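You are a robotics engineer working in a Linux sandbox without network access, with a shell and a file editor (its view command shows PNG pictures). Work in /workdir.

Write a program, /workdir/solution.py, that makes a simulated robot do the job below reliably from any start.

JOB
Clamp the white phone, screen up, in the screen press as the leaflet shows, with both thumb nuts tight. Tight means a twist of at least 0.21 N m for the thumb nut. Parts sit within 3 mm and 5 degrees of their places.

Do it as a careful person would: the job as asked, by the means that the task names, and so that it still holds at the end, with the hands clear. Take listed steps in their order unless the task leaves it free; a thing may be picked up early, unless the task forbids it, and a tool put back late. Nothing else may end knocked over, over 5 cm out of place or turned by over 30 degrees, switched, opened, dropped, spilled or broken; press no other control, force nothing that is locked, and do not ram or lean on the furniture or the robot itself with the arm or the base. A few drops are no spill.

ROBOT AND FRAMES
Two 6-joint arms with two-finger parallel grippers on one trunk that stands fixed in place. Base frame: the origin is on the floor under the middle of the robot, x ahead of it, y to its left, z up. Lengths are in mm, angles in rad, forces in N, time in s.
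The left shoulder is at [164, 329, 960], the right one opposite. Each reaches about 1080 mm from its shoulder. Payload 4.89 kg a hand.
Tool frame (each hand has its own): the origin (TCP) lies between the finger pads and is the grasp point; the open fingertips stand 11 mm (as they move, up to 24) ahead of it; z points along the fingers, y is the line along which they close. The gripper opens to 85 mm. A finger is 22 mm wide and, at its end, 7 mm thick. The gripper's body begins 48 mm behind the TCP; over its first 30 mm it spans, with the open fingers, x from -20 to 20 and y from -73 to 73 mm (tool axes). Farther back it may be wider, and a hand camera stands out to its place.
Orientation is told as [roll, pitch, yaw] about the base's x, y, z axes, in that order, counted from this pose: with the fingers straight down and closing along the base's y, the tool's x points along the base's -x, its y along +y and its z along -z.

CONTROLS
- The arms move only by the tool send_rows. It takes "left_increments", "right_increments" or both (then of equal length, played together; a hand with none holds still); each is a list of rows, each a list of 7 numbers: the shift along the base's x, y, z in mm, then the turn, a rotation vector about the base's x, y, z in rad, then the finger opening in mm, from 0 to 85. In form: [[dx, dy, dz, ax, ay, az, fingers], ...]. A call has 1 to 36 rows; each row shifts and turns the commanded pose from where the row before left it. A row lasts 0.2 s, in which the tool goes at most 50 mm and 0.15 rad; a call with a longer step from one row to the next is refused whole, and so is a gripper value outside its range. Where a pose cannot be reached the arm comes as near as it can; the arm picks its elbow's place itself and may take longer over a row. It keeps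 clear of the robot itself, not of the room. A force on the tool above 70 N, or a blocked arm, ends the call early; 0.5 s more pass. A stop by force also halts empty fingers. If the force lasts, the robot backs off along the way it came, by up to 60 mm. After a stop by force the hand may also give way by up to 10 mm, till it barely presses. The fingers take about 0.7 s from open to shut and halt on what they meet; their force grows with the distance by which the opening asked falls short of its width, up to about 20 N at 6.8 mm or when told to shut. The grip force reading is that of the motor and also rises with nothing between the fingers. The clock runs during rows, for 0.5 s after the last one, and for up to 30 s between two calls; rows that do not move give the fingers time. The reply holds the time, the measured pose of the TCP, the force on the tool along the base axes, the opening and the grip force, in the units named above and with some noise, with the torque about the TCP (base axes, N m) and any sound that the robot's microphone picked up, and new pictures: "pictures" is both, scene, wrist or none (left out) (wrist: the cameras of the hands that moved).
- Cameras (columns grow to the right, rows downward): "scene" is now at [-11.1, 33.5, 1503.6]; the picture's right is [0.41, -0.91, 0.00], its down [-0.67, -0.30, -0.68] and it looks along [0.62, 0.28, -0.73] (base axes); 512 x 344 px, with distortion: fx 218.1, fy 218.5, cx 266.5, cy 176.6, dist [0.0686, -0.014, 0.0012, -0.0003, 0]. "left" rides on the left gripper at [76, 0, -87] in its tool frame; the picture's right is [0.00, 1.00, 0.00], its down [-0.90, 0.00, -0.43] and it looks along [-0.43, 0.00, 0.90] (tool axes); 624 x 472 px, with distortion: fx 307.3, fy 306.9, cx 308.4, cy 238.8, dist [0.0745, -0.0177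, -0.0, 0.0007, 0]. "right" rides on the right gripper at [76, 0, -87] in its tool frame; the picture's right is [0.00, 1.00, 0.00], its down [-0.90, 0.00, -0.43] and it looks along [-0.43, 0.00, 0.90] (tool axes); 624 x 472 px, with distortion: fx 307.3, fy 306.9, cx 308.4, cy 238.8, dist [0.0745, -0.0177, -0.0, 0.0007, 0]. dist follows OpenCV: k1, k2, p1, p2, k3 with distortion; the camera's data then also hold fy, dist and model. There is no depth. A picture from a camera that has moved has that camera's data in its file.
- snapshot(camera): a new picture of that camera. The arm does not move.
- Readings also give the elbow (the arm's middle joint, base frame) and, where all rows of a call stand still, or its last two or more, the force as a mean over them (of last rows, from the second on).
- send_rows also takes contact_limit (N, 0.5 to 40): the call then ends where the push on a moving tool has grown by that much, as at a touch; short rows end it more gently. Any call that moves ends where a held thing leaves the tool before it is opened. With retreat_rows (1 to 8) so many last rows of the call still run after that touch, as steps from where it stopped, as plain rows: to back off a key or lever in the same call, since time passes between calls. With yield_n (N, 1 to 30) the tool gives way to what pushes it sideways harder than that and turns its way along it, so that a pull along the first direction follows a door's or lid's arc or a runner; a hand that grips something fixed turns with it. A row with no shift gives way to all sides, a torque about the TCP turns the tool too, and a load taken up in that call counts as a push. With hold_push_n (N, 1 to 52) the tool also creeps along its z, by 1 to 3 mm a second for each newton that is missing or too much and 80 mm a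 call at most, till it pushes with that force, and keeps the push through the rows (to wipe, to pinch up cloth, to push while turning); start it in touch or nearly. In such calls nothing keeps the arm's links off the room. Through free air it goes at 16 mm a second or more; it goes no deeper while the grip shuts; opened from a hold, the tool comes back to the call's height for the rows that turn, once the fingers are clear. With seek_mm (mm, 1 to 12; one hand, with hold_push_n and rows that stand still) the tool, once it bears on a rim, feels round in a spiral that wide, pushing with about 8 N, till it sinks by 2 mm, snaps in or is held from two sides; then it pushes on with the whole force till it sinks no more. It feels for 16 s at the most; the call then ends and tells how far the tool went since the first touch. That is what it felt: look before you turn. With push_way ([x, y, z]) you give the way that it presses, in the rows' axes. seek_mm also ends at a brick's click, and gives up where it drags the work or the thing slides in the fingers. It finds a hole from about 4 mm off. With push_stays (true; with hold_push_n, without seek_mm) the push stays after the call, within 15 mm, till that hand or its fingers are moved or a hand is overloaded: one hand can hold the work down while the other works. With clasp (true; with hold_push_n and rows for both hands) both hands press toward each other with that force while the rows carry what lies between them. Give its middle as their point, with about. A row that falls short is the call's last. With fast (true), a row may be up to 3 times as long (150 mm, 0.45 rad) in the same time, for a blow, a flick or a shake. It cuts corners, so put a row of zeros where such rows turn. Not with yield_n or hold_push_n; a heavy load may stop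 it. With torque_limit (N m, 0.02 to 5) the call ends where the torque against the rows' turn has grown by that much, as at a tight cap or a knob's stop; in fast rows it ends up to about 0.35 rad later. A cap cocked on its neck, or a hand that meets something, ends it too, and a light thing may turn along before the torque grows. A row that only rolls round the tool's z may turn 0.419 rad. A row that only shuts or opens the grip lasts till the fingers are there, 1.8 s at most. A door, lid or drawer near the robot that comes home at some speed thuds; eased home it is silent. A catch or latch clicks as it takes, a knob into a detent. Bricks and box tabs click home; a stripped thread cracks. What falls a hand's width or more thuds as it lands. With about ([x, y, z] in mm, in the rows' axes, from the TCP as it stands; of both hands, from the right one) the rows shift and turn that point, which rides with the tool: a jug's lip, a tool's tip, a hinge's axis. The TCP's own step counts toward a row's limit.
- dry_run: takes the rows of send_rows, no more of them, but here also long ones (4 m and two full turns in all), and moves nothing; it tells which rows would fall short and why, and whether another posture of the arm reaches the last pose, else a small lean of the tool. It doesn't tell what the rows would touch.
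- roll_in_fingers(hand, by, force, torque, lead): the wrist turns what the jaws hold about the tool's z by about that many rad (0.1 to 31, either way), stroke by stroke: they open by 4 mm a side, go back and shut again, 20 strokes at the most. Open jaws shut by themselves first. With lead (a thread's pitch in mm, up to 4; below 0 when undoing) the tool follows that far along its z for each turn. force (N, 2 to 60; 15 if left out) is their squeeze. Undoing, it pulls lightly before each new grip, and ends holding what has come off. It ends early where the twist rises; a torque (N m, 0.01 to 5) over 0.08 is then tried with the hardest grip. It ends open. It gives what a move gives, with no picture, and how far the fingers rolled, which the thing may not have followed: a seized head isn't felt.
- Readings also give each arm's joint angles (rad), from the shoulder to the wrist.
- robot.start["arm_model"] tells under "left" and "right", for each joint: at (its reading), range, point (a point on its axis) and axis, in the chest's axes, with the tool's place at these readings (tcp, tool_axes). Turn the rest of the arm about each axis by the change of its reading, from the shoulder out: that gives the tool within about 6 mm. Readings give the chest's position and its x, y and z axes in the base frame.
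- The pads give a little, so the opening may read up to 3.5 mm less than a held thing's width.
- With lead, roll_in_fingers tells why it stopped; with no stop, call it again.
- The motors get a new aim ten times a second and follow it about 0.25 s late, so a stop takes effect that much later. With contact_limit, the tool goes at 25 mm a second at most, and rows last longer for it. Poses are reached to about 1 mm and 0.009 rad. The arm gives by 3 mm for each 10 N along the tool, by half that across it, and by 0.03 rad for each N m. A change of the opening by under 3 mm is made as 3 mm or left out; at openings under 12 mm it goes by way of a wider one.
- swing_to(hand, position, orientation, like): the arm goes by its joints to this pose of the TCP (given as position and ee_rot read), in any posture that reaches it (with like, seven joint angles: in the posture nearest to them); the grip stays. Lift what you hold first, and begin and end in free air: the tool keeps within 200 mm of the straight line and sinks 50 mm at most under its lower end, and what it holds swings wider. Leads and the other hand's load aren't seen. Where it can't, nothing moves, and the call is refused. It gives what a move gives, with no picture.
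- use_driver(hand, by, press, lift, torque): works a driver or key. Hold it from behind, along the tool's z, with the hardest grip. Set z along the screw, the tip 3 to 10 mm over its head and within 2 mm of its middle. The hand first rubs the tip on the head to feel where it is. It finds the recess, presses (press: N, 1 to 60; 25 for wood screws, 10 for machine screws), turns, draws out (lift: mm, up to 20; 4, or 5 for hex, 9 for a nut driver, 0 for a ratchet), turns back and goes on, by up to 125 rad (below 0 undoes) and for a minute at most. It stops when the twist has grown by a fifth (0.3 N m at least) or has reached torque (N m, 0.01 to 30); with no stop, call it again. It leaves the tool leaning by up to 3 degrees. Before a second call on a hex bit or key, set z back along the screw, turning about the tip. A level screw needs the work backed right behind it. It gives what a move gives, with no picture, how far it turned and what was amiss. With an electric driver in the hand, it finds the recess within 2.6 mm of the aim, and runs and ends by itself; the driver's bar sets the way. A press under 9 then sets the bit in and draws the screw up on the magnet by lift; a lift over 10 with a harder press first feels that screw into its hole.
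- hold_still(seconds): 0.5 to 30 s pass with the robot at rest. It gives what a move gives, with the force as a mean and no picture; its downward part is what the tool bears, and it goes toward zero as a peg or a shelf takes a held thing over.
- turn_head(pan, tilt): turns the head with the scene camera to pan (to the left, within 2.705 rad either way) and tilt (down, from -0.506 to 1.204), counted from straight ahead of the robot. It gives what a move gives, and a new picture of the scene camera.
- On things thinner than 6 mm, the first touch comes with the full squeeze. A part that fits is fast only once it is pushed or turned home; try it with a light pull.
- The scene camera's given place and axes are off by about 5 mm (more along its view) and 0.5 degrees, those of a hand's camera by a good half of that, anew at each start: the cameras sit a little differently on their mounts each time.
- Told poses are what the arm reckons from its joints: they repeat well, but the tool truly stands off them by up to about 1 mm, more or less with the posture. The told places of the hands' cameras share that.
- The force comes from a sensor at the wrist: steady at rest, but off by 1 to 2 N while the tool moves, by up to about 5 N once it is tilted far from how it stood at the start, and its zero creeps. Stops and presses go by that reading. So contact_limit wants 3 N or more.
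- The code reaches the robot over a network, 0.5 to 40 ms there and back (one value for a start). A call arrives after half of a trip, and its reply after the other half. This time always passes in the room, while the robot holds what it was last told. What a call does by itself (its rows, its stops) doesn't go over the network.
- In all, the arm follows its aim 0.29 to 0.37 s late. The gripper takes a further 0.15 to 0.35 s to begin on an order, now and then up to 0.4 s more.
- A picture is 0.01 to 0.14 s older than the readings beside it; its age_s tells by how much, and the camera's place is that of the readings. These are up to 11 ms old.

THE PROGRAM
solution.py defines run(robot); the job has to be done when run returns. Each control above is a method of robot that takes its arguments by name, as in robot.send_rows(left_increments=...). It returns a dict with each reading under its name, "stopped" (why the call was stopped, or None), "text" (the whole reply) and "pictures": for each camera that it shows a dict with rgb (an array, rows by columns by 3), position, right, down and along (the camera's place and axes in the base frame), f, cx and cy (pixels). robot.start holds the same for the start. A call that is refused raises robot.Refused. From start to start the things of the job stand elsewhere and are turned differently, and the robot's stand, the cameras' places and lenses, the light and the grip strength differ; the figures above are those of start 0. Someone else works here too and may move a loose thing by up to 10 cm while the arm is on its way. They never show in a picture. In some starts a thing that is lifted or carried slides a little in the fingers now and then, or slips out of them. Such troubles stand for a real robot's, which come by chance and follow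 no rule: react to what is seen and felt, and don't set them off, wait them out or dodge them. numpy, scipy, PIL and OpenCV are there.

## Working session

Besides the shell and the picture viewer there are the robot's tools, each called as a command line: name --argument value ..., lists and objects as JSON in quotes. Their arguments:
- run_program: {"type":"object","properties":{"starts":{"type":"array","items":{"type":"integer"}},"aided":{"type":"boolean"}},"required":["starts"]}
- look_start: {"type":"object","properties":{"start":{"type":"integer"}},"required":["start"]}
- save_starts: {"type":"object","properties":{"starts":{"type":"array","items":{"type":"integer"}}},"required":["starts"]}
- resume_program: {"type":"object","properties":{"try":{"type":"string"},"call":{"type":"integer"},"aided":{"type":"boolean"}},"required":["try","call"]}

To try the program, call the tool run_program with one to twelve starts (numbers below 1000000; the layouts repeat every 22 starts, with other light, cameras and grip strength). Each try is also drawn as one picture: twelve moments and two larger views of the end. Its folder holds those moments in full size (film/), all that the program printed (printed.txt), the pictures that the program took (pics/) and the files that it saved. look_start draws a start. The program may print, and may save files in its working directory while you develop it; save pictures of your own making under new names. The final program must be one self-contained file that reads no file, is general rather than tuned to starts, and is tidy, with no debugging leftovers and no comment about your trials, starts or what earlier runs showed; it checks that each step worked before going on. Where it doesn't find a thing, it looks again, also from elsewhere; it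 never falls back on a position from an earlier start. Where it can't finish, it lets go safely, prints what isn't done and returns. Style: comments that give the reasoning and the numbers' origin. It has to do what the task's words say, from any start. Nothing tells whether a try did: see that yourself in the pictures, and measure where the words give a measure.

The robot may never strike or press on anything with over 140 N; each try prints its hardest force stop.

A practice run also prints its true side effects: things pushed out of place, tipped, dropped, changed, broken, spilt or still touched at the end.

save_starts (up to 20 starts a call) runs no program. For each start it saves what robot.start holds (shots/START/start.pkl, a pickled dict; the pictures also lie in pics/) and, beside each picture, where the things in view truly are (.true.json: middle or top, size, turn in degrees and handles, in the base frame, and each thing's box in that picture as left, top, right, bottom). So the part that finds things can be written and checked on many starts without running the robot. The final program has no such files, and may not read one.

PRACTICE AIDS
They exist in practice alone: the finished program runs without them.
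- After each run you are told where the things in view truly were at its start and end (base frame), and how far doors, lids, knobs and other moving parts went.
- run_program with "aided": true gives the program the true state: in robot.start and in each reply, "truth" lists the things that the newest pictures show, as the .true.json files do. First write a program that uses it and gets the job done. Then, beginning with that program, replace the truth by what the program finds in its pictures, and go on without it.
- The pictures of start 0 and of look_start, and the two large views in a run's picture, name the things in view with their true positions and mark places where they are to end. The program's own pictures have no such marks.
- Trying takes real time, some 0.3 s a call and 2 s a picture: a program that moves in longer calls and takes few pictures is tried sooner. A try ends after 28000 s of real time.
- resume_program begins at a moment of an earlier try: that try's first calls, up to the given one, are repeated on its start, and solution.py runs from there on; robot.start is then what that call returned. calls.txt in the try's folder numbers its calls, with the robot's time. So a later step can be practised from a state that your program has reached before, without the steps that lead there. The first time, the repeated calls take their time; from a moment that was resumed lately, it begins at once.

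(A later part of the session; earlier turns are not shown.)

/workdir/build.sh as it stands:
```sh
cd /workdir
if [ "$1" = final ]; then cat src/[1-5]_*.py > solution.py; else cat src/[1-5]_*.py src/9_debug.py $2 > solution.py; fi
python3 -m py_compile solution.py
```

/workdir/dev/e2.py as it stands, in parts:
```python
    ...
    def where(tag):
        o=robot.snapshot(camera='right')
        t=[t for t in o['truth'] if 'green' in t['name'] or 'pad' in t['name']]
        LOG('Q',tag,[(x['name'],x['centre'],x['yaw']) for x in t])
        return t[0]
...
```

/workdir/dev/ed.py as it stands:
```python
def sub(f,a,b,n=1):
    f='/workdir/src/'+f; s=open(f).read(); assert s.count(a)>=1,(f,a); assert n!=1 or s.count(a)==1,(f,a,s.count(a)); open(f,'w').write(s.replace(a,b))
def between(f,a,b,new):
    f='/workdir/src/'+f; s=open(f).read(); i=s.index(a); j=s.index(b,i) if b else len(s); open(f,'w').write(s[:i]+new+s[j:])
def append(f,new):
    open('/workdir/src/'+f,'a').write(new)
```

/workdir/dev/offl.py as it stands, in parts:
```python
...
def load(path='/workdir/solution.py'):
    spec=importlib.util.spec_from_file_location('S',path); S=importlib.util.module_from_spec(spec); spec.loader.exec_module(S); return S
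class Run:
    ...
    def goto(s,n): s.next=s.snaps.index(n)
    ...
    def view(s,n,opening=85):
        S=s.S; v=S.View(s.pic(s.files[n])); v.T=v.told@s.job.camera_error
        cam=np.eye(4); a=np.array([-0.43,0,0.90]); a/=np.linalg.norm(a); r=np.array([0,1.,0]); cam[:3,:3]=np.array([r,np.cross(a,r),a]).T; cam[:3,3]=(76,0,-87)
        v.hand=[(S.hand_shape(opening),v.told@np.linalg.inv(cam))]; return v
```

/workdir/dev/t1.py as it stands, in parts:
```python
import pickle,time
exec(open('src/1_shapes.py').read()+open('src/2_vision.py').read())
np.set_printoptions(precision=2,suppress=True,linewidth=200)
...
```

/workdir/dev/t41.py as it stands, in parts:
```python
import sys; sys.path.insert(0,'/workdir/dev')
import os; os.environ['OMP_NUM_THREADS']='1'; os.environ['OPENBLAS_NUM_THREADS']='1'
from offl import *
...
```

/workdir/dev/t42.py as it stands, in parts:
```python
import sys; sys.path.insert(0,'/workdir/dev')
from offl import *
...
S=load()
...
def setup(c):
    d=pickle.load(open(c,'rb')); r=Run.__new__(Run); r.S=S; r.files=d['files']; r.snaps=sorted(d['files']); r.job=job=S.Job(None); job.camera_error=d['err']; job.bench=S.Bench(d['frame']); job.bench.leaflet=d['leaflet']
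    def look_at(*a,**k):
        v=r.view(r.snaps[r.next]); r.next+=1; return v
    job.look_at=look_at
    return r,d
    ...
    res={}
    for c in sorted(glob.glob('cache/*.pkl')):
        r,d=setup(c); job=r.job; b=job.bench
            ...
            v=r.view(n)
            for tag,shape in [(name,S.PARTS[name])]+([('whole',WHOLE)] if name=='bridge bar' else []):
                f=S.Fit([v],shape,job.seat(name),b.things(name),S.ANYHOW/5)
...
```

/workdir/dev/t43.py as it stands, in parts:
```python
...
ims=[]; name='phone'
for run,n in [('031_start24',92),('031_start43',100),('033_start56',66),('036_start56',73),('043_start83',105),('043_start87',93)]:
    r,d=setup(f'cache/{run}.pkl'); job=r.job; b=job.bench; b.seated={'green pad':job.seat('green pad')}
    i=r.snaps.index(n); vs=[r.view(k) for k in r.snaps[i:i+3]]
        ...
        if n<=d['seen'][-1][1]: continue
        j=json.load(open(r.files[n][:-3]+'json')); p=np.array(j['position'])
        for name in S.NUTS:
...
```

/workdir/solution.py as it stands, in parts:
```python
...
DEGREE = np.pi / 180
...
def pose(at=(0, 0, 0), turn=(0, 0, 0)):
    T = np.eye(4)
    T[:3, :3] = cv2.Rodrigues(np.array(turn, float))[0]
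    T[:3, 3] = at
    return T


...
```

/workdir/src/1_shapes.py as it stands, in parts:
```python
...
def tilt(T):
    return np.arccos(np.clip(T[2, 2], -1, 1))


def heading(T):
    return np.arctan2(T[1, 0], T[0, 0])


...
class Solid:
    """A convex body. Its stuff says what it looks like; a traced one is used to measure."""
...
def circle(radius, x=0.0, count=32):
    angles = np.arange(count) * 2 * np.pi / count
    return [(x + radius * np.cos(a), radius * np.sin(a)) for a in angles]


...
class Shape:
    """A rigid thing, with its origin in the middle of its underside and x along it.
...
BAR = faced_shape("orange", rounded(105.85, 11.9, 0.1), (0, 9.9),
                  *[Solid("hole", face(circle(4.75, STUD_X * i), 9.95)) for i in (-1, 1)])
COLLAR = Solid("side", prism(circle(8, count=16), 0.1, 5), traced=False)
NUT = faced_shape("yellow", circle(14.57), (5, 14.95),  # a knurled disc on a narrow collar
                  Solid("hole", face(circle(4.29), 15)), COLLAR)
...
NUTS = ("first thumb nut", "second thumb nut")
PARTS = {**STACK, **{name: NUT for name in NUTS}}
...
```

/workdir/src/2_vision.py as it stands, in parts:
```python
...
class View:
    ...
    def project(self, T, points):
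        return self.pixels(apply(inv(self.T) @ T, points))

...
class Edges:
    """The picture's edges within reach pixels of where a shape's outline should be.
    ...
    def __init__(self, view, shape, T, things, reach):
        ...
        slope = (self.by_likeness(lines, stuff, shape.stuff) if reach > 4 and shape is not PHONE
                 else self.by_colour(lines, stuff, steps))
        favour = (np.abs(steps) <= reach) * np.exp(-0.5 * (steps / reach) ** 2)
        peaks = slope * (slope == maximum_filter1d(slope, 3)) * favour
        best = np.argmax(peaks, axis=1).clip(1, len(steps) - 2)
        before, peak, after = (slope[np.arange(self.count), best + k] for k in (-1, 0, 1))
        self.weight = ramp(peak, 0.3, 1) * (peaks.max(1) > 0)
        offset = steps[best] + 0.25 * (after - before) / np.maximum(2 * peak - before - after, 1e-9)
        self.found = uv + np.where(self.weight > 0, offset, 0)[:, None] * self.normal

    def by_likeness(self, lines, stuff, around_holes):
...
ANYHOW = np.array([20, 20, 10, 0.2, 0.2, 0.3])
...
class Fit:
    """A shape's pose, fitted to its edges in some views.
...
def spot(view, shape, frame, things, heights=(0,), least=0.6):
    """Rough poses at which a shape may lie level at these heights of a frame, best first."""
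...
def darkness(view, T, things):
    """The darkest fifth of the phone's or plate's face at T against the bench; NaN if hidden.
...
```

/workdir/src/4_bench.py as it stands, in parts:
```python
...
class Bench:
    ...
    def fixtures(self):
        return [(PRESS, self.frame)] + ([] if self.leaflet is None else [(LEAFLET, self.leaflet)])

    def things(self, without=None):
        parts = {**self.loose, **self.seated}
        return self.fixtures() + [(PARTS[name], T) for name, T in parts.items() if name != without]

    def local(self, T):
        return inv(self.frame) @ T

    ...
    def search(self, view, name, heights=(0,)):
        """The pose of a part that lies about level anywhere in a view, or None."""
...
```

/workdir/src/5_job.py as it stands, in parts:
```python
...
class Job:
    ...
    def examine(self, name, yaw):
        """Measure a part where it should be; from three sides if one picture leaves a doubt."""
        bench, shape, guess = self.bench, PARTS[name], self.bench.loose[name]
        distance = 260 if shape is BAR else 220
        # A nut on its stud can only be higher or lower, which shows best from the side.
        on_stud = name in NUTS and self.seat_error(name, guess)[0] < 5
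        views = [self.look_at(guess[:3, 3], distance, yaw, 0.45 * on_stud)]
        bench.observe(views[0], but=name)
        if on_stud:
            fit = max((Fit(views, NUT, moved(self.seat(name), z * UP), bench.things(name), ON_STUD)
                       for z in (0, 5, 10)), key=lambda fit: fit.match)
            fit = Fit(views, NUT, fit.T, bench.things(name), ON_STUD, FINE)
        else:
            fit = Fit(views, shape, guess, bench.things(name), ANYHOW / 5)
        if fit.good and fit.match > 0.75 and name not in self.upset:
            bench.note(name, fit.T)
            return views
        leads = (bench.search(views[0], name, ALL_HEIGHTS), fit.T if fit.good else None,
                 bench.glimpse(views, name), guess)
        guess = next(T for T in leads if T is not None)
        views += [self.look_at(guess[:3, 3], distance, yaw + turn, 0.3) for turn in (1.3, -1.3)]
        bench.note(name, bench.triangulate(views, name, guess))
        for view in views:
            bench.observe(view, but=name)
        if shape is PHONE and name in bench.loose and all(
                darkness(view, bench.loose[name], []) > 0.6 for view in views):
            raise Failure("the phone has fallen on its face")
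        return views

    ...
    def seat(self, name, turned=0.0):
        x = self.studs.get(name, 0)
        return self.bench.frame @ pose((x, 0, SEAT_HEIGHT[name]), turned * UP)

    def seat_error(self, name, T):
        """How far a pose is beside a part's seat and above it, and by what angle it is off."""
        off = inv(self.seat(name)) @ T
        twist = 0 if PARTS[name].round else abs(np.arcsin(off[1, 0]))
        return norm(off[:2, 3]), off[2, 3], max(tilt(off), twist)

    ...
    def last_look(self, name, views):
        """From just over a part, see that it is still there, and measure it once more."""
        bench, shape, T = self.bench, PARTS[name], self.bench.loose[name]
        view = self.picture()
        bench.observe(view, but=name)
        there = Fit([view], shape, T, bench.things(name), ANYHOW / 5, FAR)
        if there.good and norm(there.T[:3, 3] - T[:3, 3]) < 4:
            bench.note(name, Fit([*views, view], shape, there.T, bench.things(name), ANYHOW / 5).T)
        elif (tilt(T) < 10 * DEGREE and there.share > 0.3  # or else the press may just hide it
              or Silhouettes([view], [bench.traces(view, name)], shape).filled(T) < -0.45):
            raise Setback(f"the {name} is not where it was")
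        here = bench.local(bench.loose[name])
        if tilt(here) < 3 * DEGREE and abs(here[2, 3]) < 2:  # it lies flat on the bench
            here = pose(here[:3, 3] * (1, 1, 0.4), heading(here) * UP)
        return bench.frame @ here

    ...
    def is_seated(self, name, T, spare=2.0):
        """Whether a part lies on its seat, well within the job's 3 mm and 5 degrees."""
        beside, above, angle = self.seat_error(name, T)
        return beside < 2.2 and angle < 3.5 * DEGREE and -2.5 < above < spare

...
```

View /workdir/view/a.png

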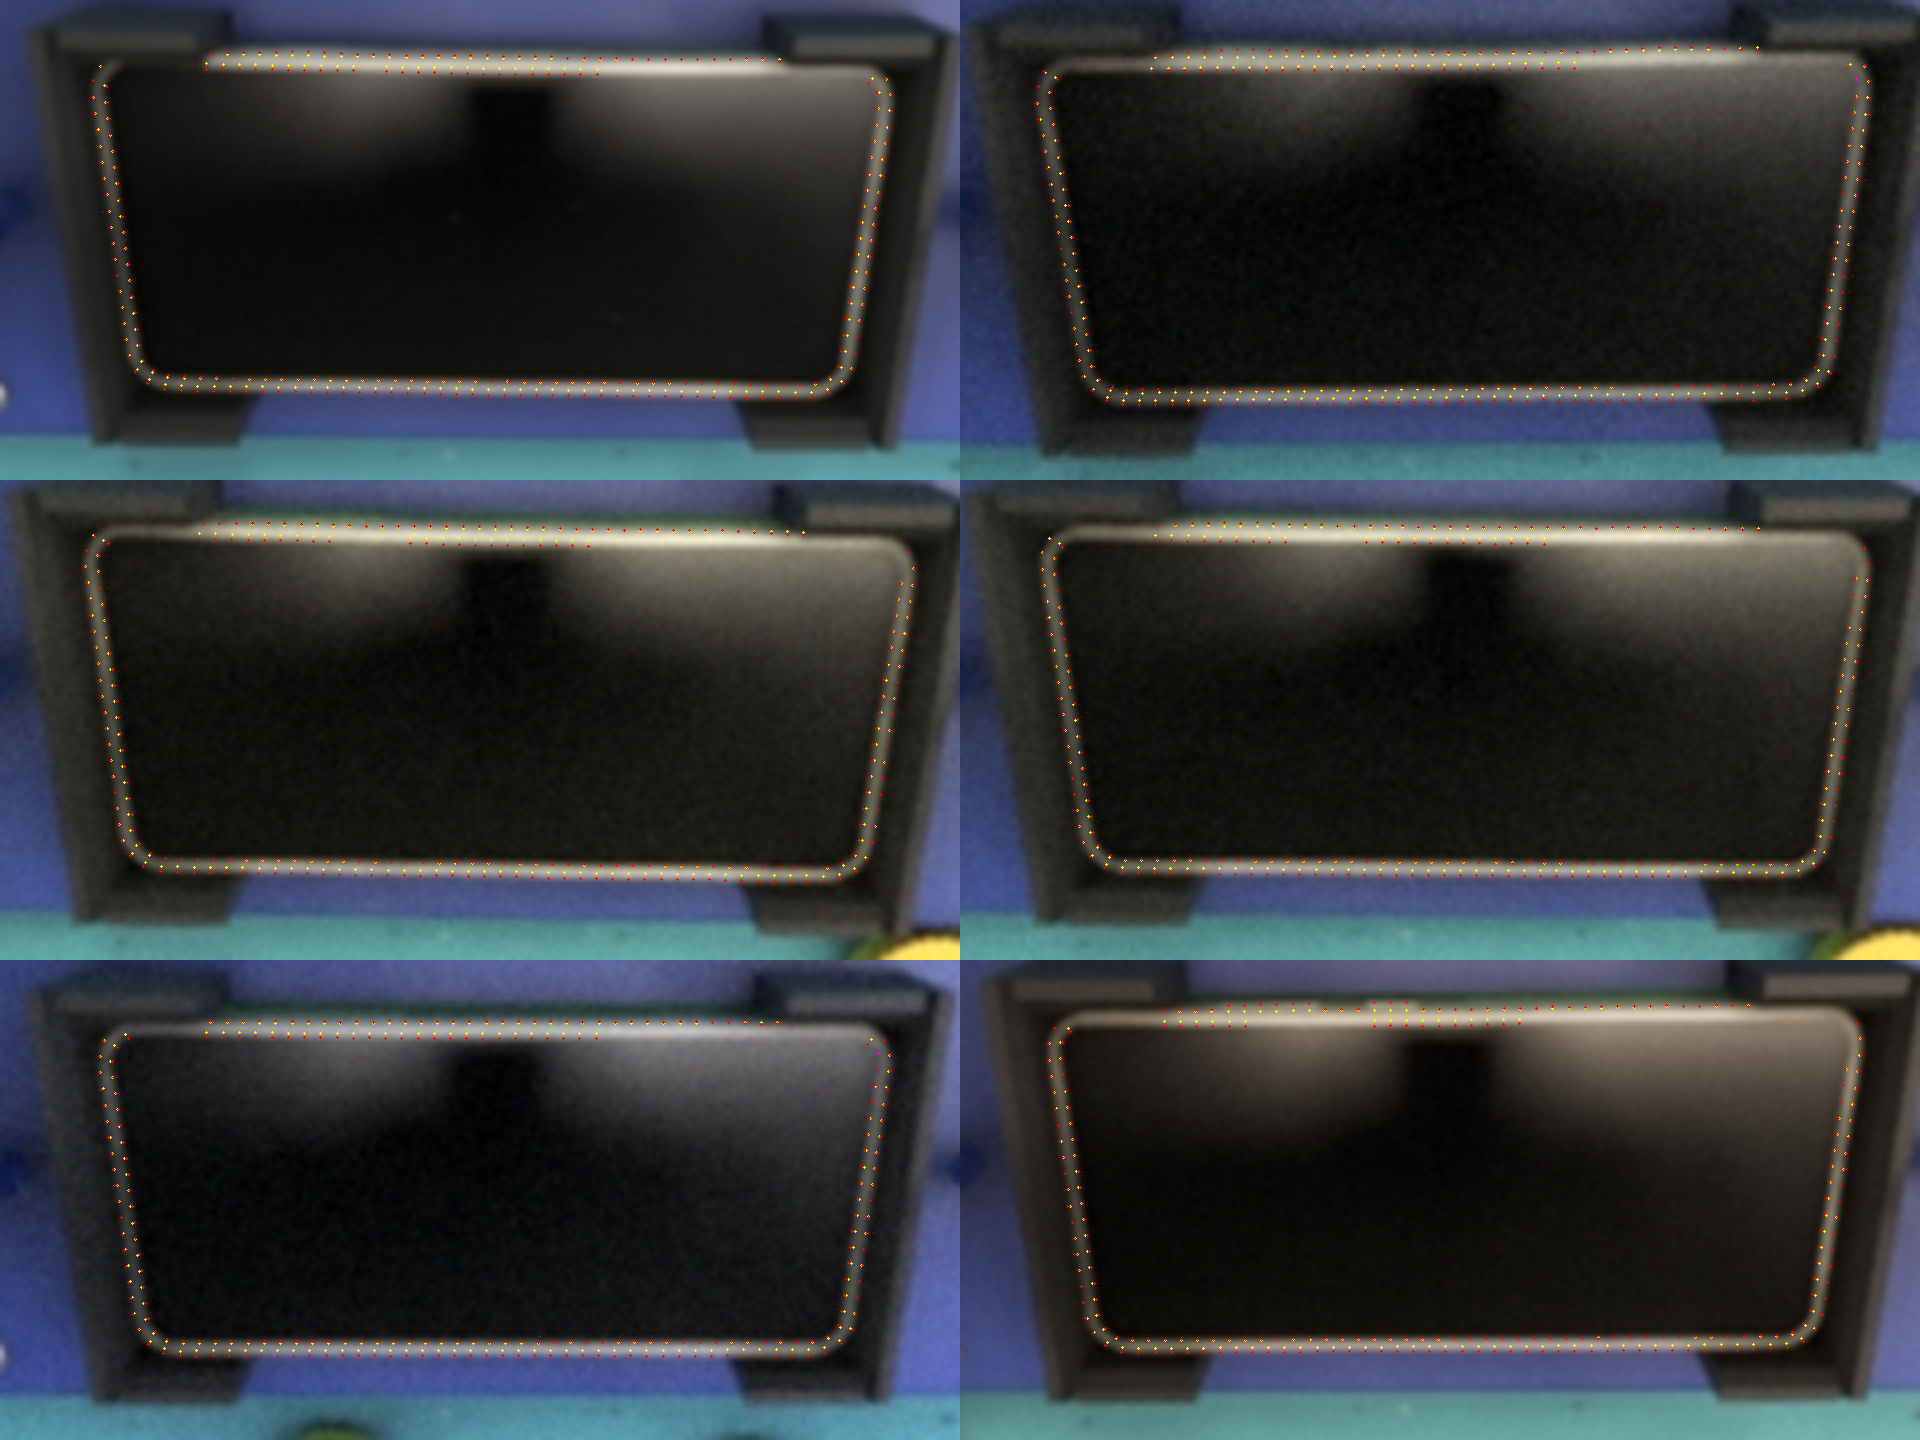

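```bash
cd /workdir && cat > dev/t44.py <<'EOF'
import sys; sys.path.insert(0,'/workdir/dev')
from t42 import *
name='phone'
for run,n in [('031_start24',92),('031_start43',100),('033_start56',66),('043_start83',105),('043_start87',93),('043_start90',61)]:
    r=Run(S,run); job=r.job; b=job.bench; T=b.loose['phone']
    for blur in (0,0.7):
        out=[]
        for k in r.snaps[:r.snaps.index(n)]:
            v=r.view(k)
            if blur: v.rgb=cv2.GaussianBlur(v.rgb,(0,0),blur)
            f=S.Fit([v],S.PHONE,T,b.things(name),S.LYING,S.FAR)
            if f.share>.55: out.append((k,int(np.linalg.norm(v.T[:3,3]-T[:3,3])),round(float(f.match),2)))
        print(run,blur,out)
EOF
python3 dev/t44.py; grep -n "phone" runs/033_start56/log.txt | head -30
```

```text
031_start24 0 [(3, 388, 0.59), (17, 353, 0.61), (48, 252, 0.78), (50, 206, 0.88), (56, 205, 0.85), (70, 227, 0.83), (72, 166, 0.95), (80, 165, 0.11)]
031_start24 0.7 [(3, 388, 0.54), (17, 353, 0.57), (48, 252, 0.67), (50, 206, 0.8), (56, 205, 0.79), (70, 227, 0.75), (72, 166, 0.9), (80, 165, 0.11)]
031_start43 0 [(3, 360, 0.6), (7, 379, 0.62), (9, 352, 0.62), (17, 340, 0.58), (76, 219, 0.8), (78, 159, 0.94), (85, 158, 0.15)]
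031_start43 0.7 [(3, 360, 0.55), (7, 379, 0.59), (9, 352, 0.58), (17, 340, 0.55), (76, 219, 0.72), (78, 159, 0.9), (85, 158, 0.12)]
033_start56 0 [(3, 328, 0.9), (7, 340, 0.63), (9, 319, 0.7), (15, 447, 0.57), (17, 342, 0.65), (41, 219, 0.73), (43, 220, 0.77), (46, 220, 0.79), (49, 159, 0.96), (55, 158, 0.16)]
033_start56 0.7 [(3, 328, 0.84), (7, 340, 0.59), (9, 319, 0.59), (15, 447, 0.51), (17, 342, 0.61), (41, 219, 0.66), (43, 220, 0.7), (46, 220, 0.7), (49, 159, 0.92), (55, 158, 0.17)]
043_start83 0 [(3, 380, 0.6), (7, 397, 0.5), (17, 366, 0.51), (31, 242, 0.81), (34, 214, 0.81), (36, 171, 0.92), (43, 169, 0.93), (50, 285, 0.66), (72, 228, 0.75), (74, 166, 0.28), (78, 229, 0.25), (80, 247, 0.26), (83, 240, 0.31), (86, 181, 0.36), (93, 181, 0.31)]
043_start83 0.7 [(3, 380, 0.58), (7, 397, 0.48), (17, 366, 0.5), (31, 242, 0.75), (34, 214, 0.77), (36, 171, 0.89), (43, 169, 0.9), (50, 285, 0.54), (72, 228, 0.73), (74, 166, 0.22), (78, 229, 0.13), (80, 247, 0.23), (83, 240, 0.26), (86, 181, 0.35), (93, 181, 0.27)]
043_start87 0 [(3, 359, 0.72), (7, 381, 0.64), (17, 344, 0.67), (71, 224, 0.86), (73, 163, 0.98), (80, 163, 0.11)]
043_start87 0.7 [(3, 359, 0.59), (7, 381, 0.61), (17, 344, 0.59), (71, 224, 0.76), (73, 163, 0.94), (80, 163, 0.1)]
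043_start90 0 [(3, 374, 0.95), (7, 404, 0.75), (17, 343, 0.91), (40, 216, 1.0), (42, 158, 0.99), (49, 156, 0.12)]
043_start90 0.7 [(3, 374, 0.83), (7, 404, 0.64), (17, 343, 0.77), (40, 216, 0.99), (42, 158, 1.0), (49, 156, 0.12)]grep: runs/033_start56/log.txt: No such file or directory
```

```bash
cd /workdir && cat > /tmp/e.py <<'EOF'
exec(open('/workdir/dev/ed.py').read())
sub('2_vision.py','''        self.found = uv + np.where(self.weight > 0, offset, 0)[:, None] * self.normal
''','''        inner = stuff == "screen"
        if 0 < inner.sum() < self.count:  # blur widens the phone's thin rim to both sides
            widening = (np.median(offset[~inner]) - np.median(offset[inner])) / 2
            offset += np.where(inner, 1, -1) * np.clip(widening, 0, 1)
        self.found = uv + np.where(self.weight > 0, offset, 0)[:, None] * self.normal
''')
sub('1_shapes.py','''COLLAR = Solid(''','''BAR_ON_STUDS = Shape([Solid("orange", BAR.solids[1].corners)])  # there its sides look like its top
COLLAR = Solid(''')
sub('5_job.py','''        on_stud = name in NUTS and self.seat_error(name, guess)[0] < 5
        views = [self.look_at(guess[:3, 3], distance, yaw, 0.45 * on_stud)]
''','''        on_stud = shape is NUT and in_press
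        views = [self.look_at(guess[:3, 3], distance, yaw, 0.45 * on_stud)]
''')
sub('5_job.py','''        distance = 260 if shape is BAR else 220
''','''        distance, in_press = 260 if shape is BAR else 220, self.seat_error(name, guess)[0] < 5
''')
sub('5_job.py','''            fit = Fit(views, shape, guess, bench.things(name), ANYHOW / 5)
        if fit.good and fit.match > 0.75 and name not in self.upset:
''','''            fit = Fit(views, BAR_ON_STUDS if shape is BAR and in_press else shape, guess,
                      bench.things(name), ANYHOW / 5)
        beyond_doubt = fit.match > 0.75 or self.is_seated(name, fit.T)
        if fit.good and beyond_doubt and name not in self.upset:
''')
EOF
python3 /tmp/e.py && sh build.sh final && awk 'length>100' solution.py; python3 dev/t44.py; python3 dev/t42.py | sed -n 7,16p
```

```text
031_start24 0 [(3, 388, 1.0), (17, 353, 1.0), (48, 252, 1.0), (50, 206, 1.0), (56, 205, 0.91), (70, 227, 0.99), (72, 166, 1.0), (80, 166, 0.11)]
031_start24 0.7 [(3, 388, 1.0), (17, 353, 1.0), (48, 252, 0.99), (50, 206, 1.0), (56, 205, 0.91), (70, 227, 0.99), (72, 166, 1.0), (80, 166, 0.12)]
031_start43 0 [(3, 361, 1.0), (7, 380, 0.95), (9, 353, 0.99), (17, 340, 1.0), (76, 218, 0.97), (78, 158, 0.98), (85, 158, 0.14)]
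031_start43 0.7 [(3, 361, 1.0), (7, 380, 0.92), (9, 353, 0.97), (17, 340, 1.0), (76, 218, 0.97), (78, 158, 0.99), (85, 158, 0.12)]
033_start56 0 [(3, 328, 1.0), (7, 339, 1.0), (9, 318, 1.0), (15, 447, 1.0), (17, 342, 1.0), (41, 219, 0.97), (43, 220, 0.97), (46, 220, 1.0), (49, 159, 0.99), (55, 158, 0.17)]
033_start56 0.7 [(3, 328, 1.0), (7, 339, 1.0), (9, 318, 1.0), (15, 447, 1.0), (17, 342, 1.0), (41, 219, 0.96), (43, 220, 0.96), (46, 220, 1.0), (49, 159, 0.98), (55, 158, 0.15)]
043_start83 0 [(3, 380, 1.0), (7, 397, 0.93), (17, 366, 0.99), (31, 242, 0.99), (34, 214, 0.97), (36, 171, 0.96), (43, 169, 0.94), (50, 285, 1.0), (72, 228, 0.99), (74, 166, 0.31), (78, 229, 0.32), (80, 247, 0.38), (83, 239, 0.46), (86, 182, 0.36), (93, 182, 0.39)]
043_start83 0.7 [(3, 380, 1.0), (7, 397, 0.88), (17, 366, 0.96), (31, 242, 0.99), (34, 214, 0.97), (36, 171, 0.96), (43, 169, 0.93), (50, 285, 1.0), (72, 228, 0.99), (74, 166, 0.31), (78, 229, 0.13), (80, 247, 0.37), (83, 239, 0.45), (86, 182, 0.38), (93, 182, 0.37)]
043_start87 0 [(3, 359, 1.0), (7, 381, 0.92), (17, 345, 1.0), (71, 224, 1.0), (73, 164, 1.0), (80, 163, 0.12)]
043_start87 0.7 [(3, 359, 1.0), (7, 381, 0.91), (17, 345, 1.0), (71, 224, 1.0), (73, 164, 1.0), (80, 163, 0.11)]
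043_start90 0 [(3, 374, 1.0), (7, 404, 0.94), (17, 343, 1.0), (40, 216, 0.99), (42, 158, 0.99), (49, 156, 0.11)]
043_start90 0.7 [(3, 374, 1.0), (7, 404, 0.87), (17, 343, 1.0), (40, 216, 0.98), (42, 158, 1.0), (49, 156, 0.12)]
phone 91
[[-0.84 -0.4  -0.54  1.05 -0.64 -0.41  0.92  0.9 ]
 [-0.65 -0.23 -0.46  1.17 -0.34 -0.33  0.95  0.91]
 [-0.21  0.44 -0.11  1.57 -0.05 -0.04  0.99  0.91]
 [ 0.57  0.8   0.06  1.88  0.25  0.21  1.    0.92]
 [ 0.8   0.89  0.18  2.21  0.31  0.28  1.    0.92]]
red pad 90
[[-0.73 -0.69 -0.38 -2.3  -0.34 -0.38  0.93  0.91]
 [-0.48 -0.3  -0.23 -1.89 -0.16 -0.26  0.96  0.92]
 [ 0.25  0.21  0.16 -1.29  0.09  0.01  0.98  0.93]
```

```bash
cd /workdir && cat > dev/t45.py <<'EOF'
import sys; sys.path.insert(0,'/workdir/dev')
import os; os.environ['OMP_NUM_THREADS']='1'; os.environ['OPENBLAS_NUM_THREADS']='1'
from t42 import *
from multiprocessing import Pool
cv2.setNumThreads(1)
def one(c):
    run=c[6:-4]; r=Run(S,run); job=r.job; b=job.bench; rows=[]
    missing=[n for n in S.PARTS if n not in b.loose]
    if missing: print(run,'missing',missing,flush=True)
    for name,T in b.loose.items():
        d=260 if name=='bridge bar' else 220
        for n in r.snaps[8:]:
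            j=json.load(open(r.files[n][:-3]+'json')); t=T[:3,3]-j['position']
            if abs(np.linalg.norm(t)-d)<4 and abs(t@j['right'])<5 and abs(t@j['down']/d+0.17)<0.03:
                names=list(S.PARTS); things=b.fixtures()+[(S.PARTS[k],job.seat(k) if names.index(k)<min(names.index(name),5) else b.loose[k]) for k in b.loose if k!=name]
                f=S.Fit([r.view(n)],S.PARTS[name],T,things,S.ANYHOW/5); L=b.local(f.T)
                rows.append((name[-9:],run,n,np.array([f.match,f.share,L[2,3],S.tilt(L)/S.DEGREE,np.linalg.norm((f.T-T)[:2,3])]))); break
    return rows
with Pool(2) as p: rows=sum(p.map(one,sorted(glob.glob('cache/*.pkl')),1),[])
for k in sorted({x[0] for x in rows}):
    l=[x for x in rows if x[0]==k]; print(k,len(l)); print(np.percentile([x[3] for x in l],[0,5,50,95,100],axis=0))
    for x in l:
        if x[3][0]<.78 or x[3][3]>2.5: print('   ',*x)
EOF
timeout 570 python3 dev/t45.py
```

```text
032_start50 missing ['phone']
034_start72 missing ['phone']
034_start77 missing ['pressure plate']
048_start94 missing ['phone']
green pad 89
[[ 0.98  1.   -0.87  0.04  0.07]
 [ 1.    1.   -0.68  0.07  0.14]
 [ 1.    1.   -0.4   0.3   0.53]
 [ 1.    1.    0.1   1.    1.2 ]
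 [ 1.    1.    0.21  1.15  1.64]]
phone 86
[[ 0.93  1.   -0.46  0.62  0.02]
 [ 0.96  1.   -0.33  0.68  0.07]
 [ 0.99  1.    0.06  1.49  0.38]
 [ 1.    1.    0.97  1.88  0.77]
 [ 1.    1.    1.13  2.94  0.92]]
    phone 030_start105 105 [0.97 1.   0.04 2.94 0.18]
red pad 89
[[ 0.96  1.   -0.97  0.07  0.05]
 [ 0.99  1.   -0.74  0.14  0.13]
 [ 1.    1.   -0.44  0.44  0.63]
 [ 1.    1.   -0.03  1.02  1.58]
 [ 1.    1.    0.52  1.67  2.17]]
ridge bar 90
[[ 0.95  1.   -0.52  0.04  0.07]
 [ 1.    1.   -0.33  0.11  0.11]
 [ 1.    1.   -0.01  0.46  0.4 ]
 [ 1.    1.    0.51  1.53  0.95]
 [ 1.    1.    1.51  2.42  3.14]]
thumb nut 178
[[ 0.75  1.   -0.25  0.06  0.02]
 [ 0.94  1.    0.39  0.18  0.11]
 [ 1.    1.    0.71  0.39  0.41]
 [ 1.    1.    1.12  0.65  1.09]
 [ 1.    1.    1.33  0.83  3.28]]
    thumb nut 030_start109 240 [ 0.75  1.   -0.25  0.83  3.28]
ure plate 87
[[ 0.53  1.   -1.52  0.06  0.08]
 [ 0.99  1.   -1.32  0.18  0.14]
 [ 1.    1.   -0.75  0.71  0.34]
 [ 1.    1.   -0.09  1.24  1.2 ]
 [ 1.    1.    0.08  1.38  3.29]]
    ure plate 030_start103 127 [ 0.53  1.   -0.4   0.88  3.29]
    ure plate 033_start59 92 [ 0.54  1.   -0.61  0.68  0.81]
    ure plate 043_start81 87 [ 0.55  1.   -0.52  0.75  2.51]
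```

```bash
cd /workdir && cat > dev/t46.py <<'EOF'
import sys; sys.path.insert(0,'/workdir/dev')
from t42 import *
ims=[]
for run,ns in [('030_start103',[127]),('033_start59',[92]),('043_start81',[87]),('032_start50',[6,7]),('034_start72',[6,7]),('034_start77',[6,7]),('048_start94',[6,7])]:
    r,d=setup(f'cache/{run}.pkl')
    for n in ns:
        n=r.snaps[n] if n<10 else n
        im=cv2.resize(cv2.imread(r.files[n]),None,fx=.75,fy=.75); cv2.putText(im,f'{run} {n}',(5,20),0,.6,(0,255,255),2); ims.append(im)
ims.insert(3,ims[0]*0)
cv2.imwrite('/workdir/view/a.png',np.vstack([np.hstack(ims[i:i+4]) for i in range(0,len(ims),4)]))
EOF
python3 dev/t46.py
```

```text
(no output)
```

View /workdir/view/a.png

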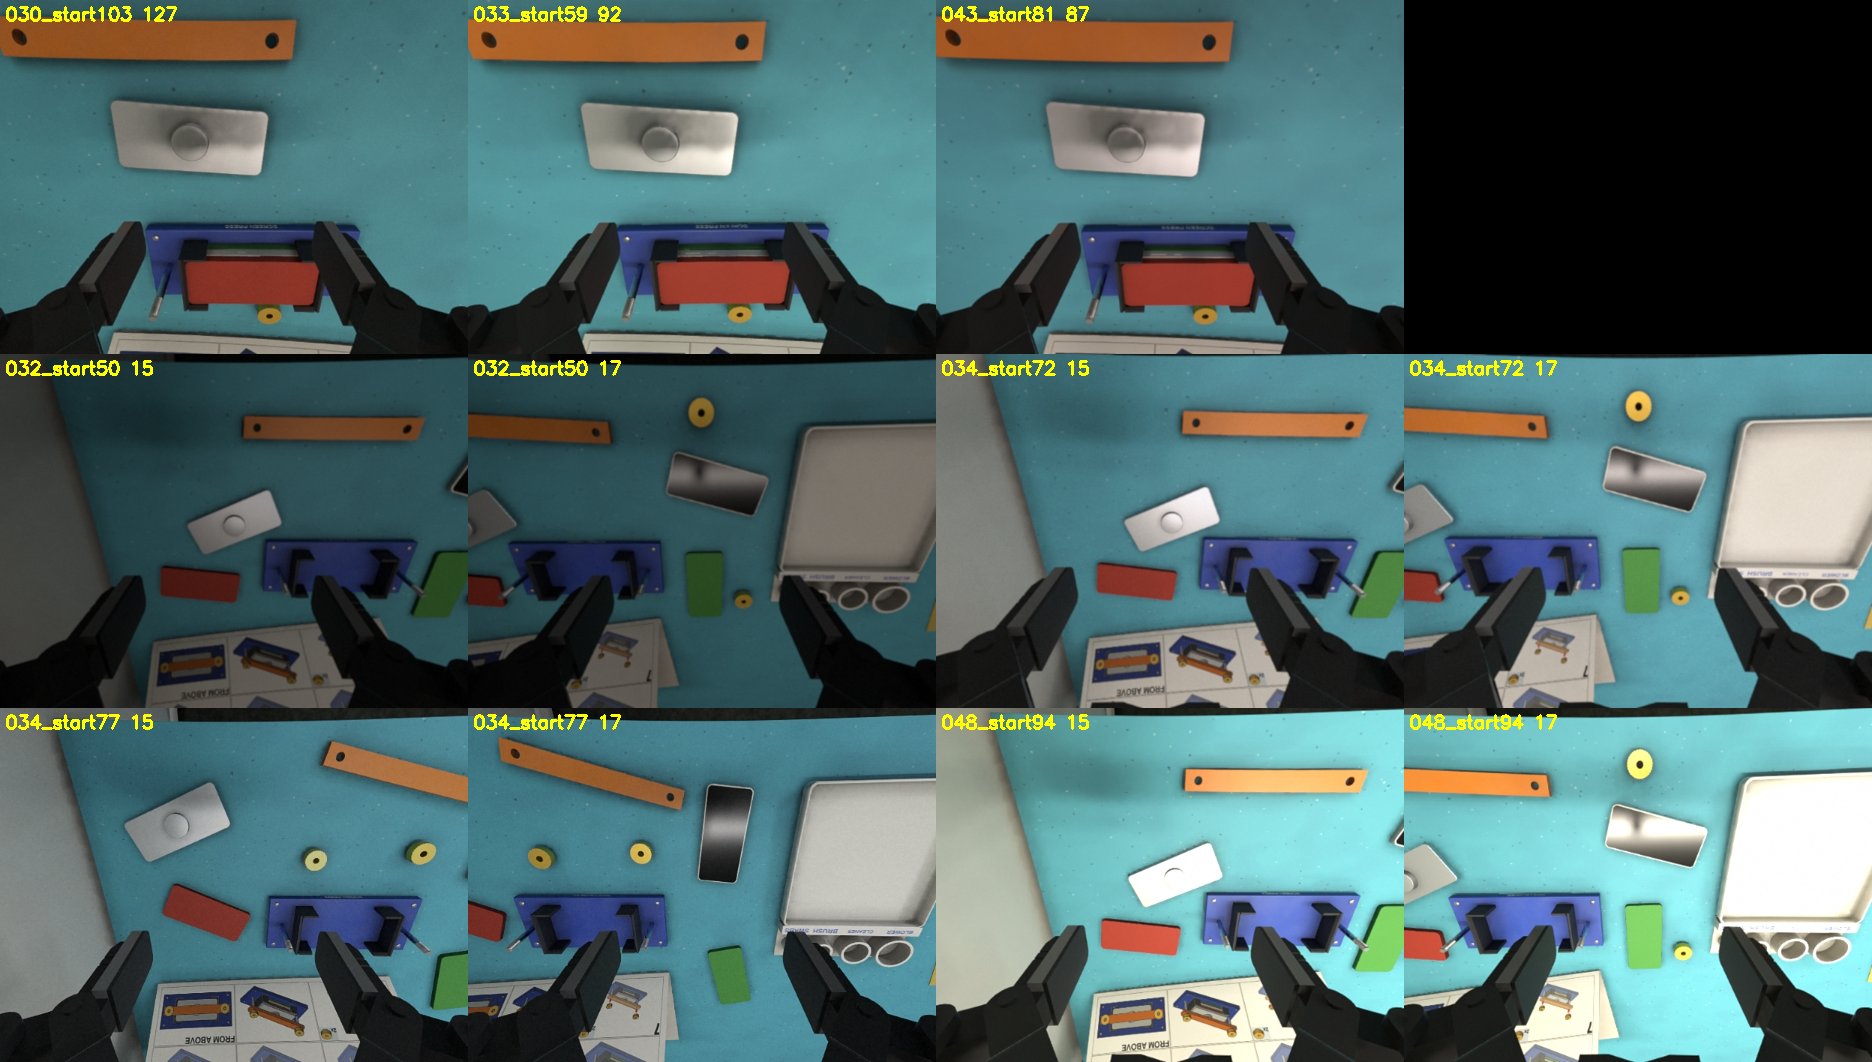

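```bash
cd /workdir && cat > dev/t47.py <<'EOF'
import sys; sys.path.insert(0,'/workdir/dev')
from t42 import *
ims=[]; name='pressure plate'
def draw(v,T,things,reach):
    e=S.Edges(v,S.PLATE,T,things,reach); uv=v.project(T,e.points)
    lo=(uv.mean(0)-(120,70)).astype(int); hi=lo+(240,140); K=4
    im=cv2.resize(v.rgb[lo[1]:hi[1],lo[0]:hi[0],::-1].astype(np.uint8),None,fx=K,fy=K,interpolation=cv2.INTER_CUBIC)
    for p,q,w in zip(uv,e.found,e.weight):
        cv2.circle(im,tuple(((p-lo+.5)*K).astype(int)),1,(0,255,255),-1)
        cv2.circle(im,tuple(((q-lo+.5)*K).astype(int)),2,(0,0,255) if w>.2 else (255,0,255),-1)
    ims.append(im)
r=Run(S,'033_start59'); b=r.job.bench; T=b.loose[name]; v=r.view(92)
draw(v,T,b.fixtures(),6)
for R in (S.NEAR,S.FAR,S.FINE):
    f=S.Fit([v],S.PLATE,T,b.fixtures(),S.ANYHOW/5,R); print(f.match,(np.linalg.inv(T)@f.T)[:3,3],S.heading(np.linalg.inv(T)@f.T)/S.DEGREE)
    if R is S.NEAR: draw(v,f.T,b.fixtures(),2)
r=Run(S,'034_start77'); b=r.job.bench
for n in r.snaps[:8]:
    v=r.view(n); g=S.spot(v,S.PLATE,b.frame,b.things(name)); print(n,[(b.local(T)[:2,3],round(float(S.darkness(v,T,[])),2)) for T in g[:3]],b.search(v,name) is not None)
    if n==15:
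        f=S.Fit([v],S.PLATE,g[0],b.things(name),S.LYING,S.FAR); print(f.match,f.share); draw(v,g[0],b.fixtures(),14); draw(v,f.T,b.fixtures(),2)
cv2.imwrite('view/a.png',np.vstack([np.hstack(ims[i:i+2]) for i in (0,2)]))
EOF
python3 dev/t47.py
```

```text
0.5398426793952251 [-0.67 -0.44 -0.48] 0.15407161933690527
0.5270421807126536 [-5.26 -0.43 -0.4 ] 0.09934376697813414
0.5316128891570818 [-0.46 -0.44 -0.47] 0.1654125267397765
3 [] False
5 [] False
7 [] False
9 [] False
11 [] False
13 [] False
15 [(array([ 244.13, -156.51]), 0.99)] True
1.0 1.0
17 [] False
```

View /workdir/view/a.png

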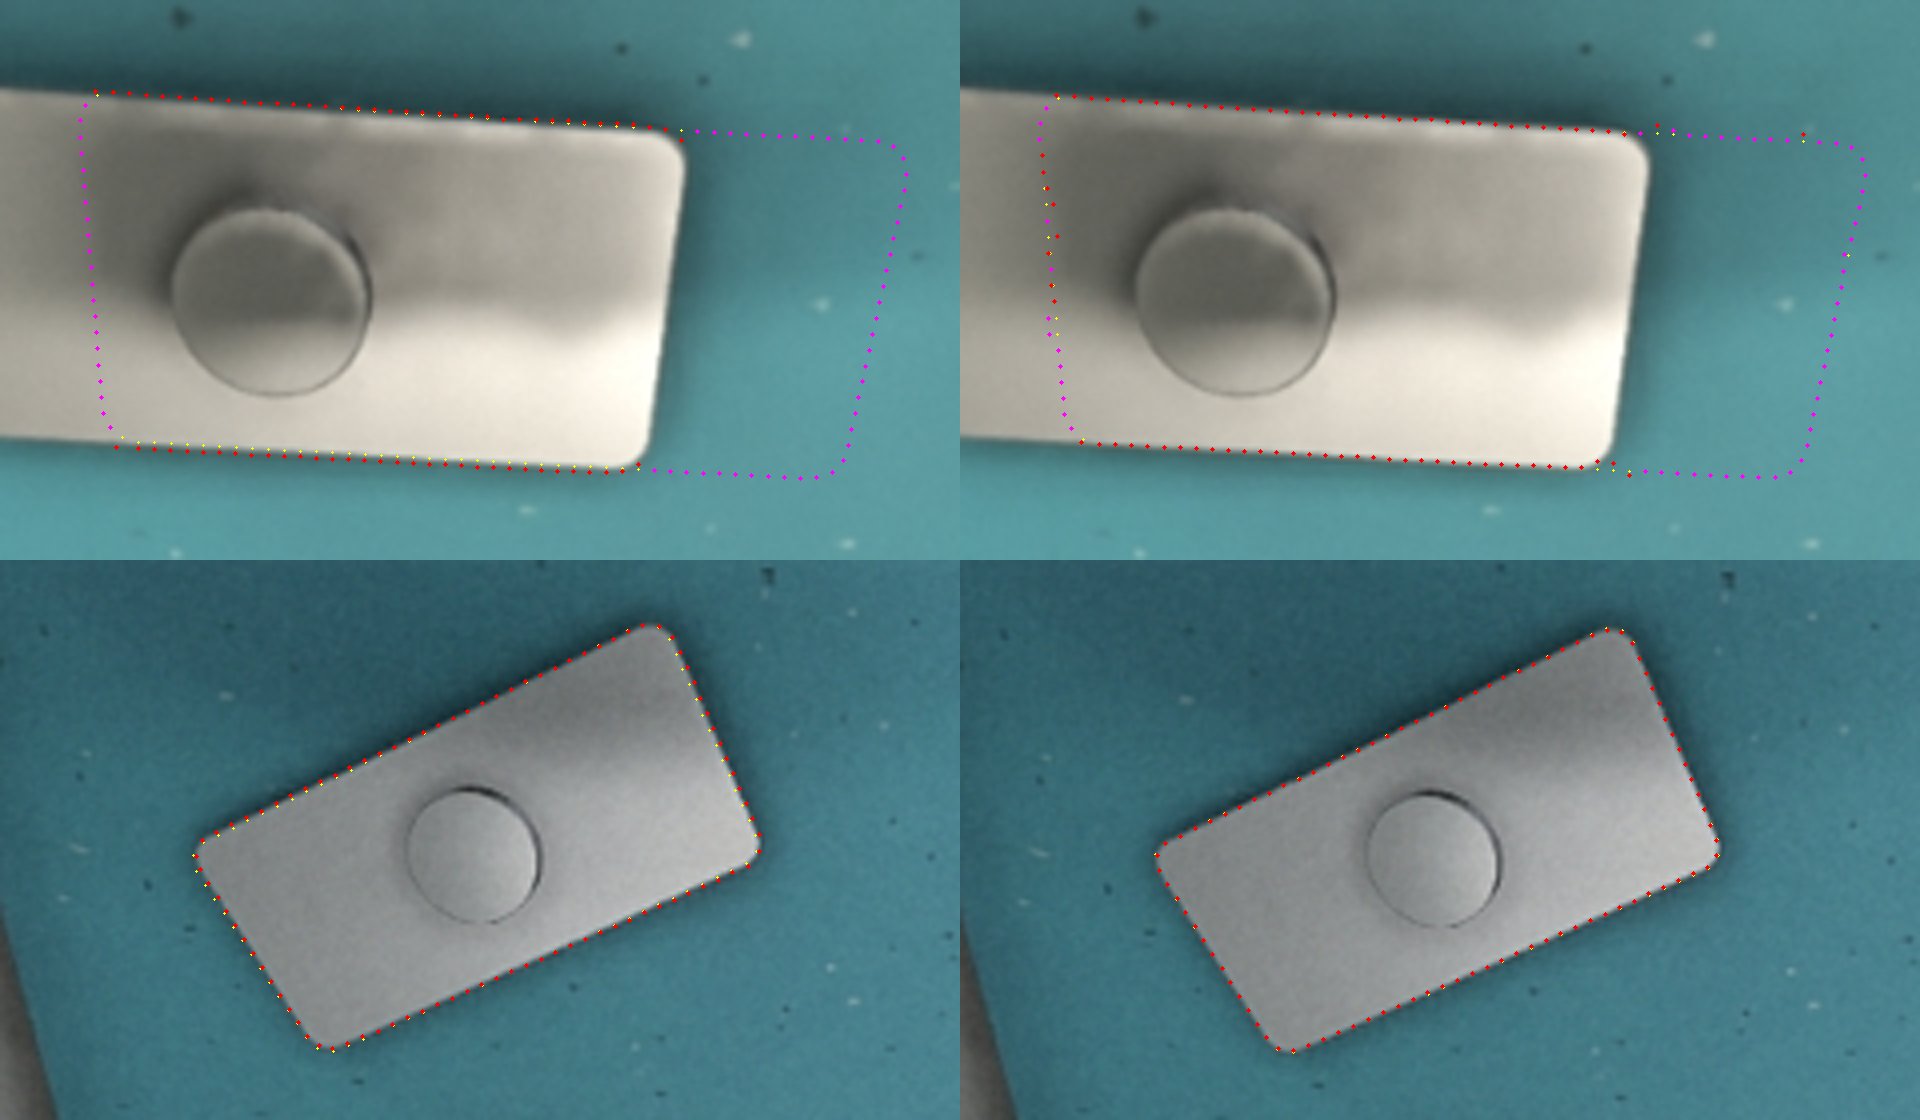

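```bash
cd /workdir && cat > /tmp/e.py <<'EOF'
exec(open('/workdir/dev/ed.py').read())
sub('5_job.py','if tilt(here) < 3 * DEGREE and abs(here[2, 3]) < 2:','if tilt(here) < 4.5 * DEGREE and abs(here[2, 3]) < 2:')
EOF
python3 /tmp/e.py && sh build.sh final && awk 'length>100' solution.py; grep -n "def examine" -A32 solution.py; cat > dev/t48.py <<'EOF'
import sys; sys.path.insert(0,'/workdir/dev')
from t42 import *
bad=0;cnt=0
for c in sorted(glob.glob('cache/*.pkl')):
    r,d=setup(c); job=r.job; b=job.bench; b.observe=lambda *a,**k:None
    for name,n in d['seen']:
        if name not in('phone','bridge bar'): continue
        names=list(S.STACK); b.seated={k:job.seat(k) for k in names[:names.index(name)]}
        b.loose={name:job.seat(name)@S.pose(np.random.randn(3)*.7,np.random.randn(3)*.008)}
        r.goto(n); views=job.examine(name,0); cnt+=1
        if len(views)>1 or not job.is_seated(name,b.loose[name]): bad+=1; print(c,name,n)
print(cnt,bad)
EOF
python3 dev/t48.py; mkdir -p old/v25 && cp -r src solution.py old/v25/
```

```text
1348:    def examine(self, name, yaw):
1349-        """Measure a part where it should be; from three sides if one picture leaves a doubt."""
1350-        bench, shape, guess = self.bench, PARTS[name], self.bench.loose[name]
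1351-        distance, in_press = 260 if shape is BAR else 220, self.seat_error(name, guess)[0] < 5
1352-        # A nut on its stud can only be higher or lower, which shows best from the side.
1353-        on_stud = shape is NUT and in_press
1354-        views = [self.look_at(guess[:3, 3], distance, yaw, 0.45 * on_stud)]
1355-        bench.observe(views[0], but=name)
1356-        if on_stud:
1357-            fit = max((Fit(views, NUT, moved(self.seat(name), z * UP), bench.things(name), ON_STUD)
1358-                       for z in (0, 5, 10)), key=lambda fit: fit.match)
1359-            fit = Fit(views, NUT, fit.T, bench.things(name), ON_STUD, FINE)
1360-        else:
1361-            fit = Fit(views, BAR_ON_STUDS if shape is BAR and in_press else shape, guess,
1362-                      bench.things(name), ANYHOW / 5)
1363-        beyond_doubt = fit.match > 0.75 or self.is_seated(name, fit.T)
1364-        if fit.good and beyond_doubt and name not in self.upset:
1365-            bench.note(name, fit.T)
1366-            return views
1367-        leads = (bench.search(views[0], name, ALL_HEIGHTS), fit.T if fit.good else None,
1368-                 bench.glimpse(views, name), guess)
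1369-        guess = next(T for T in leads if T is not None)
1370-        views += [self.look_at(guess[:3, 3], distance, yaw + turn, 0.3) for turn in (1.3, -1.3)]
1371-        bench.note(name, bench.triangulate(views, name, guess))
1372-        for view in views:
1373-            bench.observe(view, but=name)
1374-        if shape is PHONE and name in bench.loose and all(
1375-                darkness(view, bench.loose[name], []) > 0.6 for view in views):
1376-            raise Failure("the phone has fallen on its face")
1377-        return views
1378-
1379-    def locate(self, name):
1380-        """Measure a part and give the views of it; where it is not, look all over."""
205 0
```

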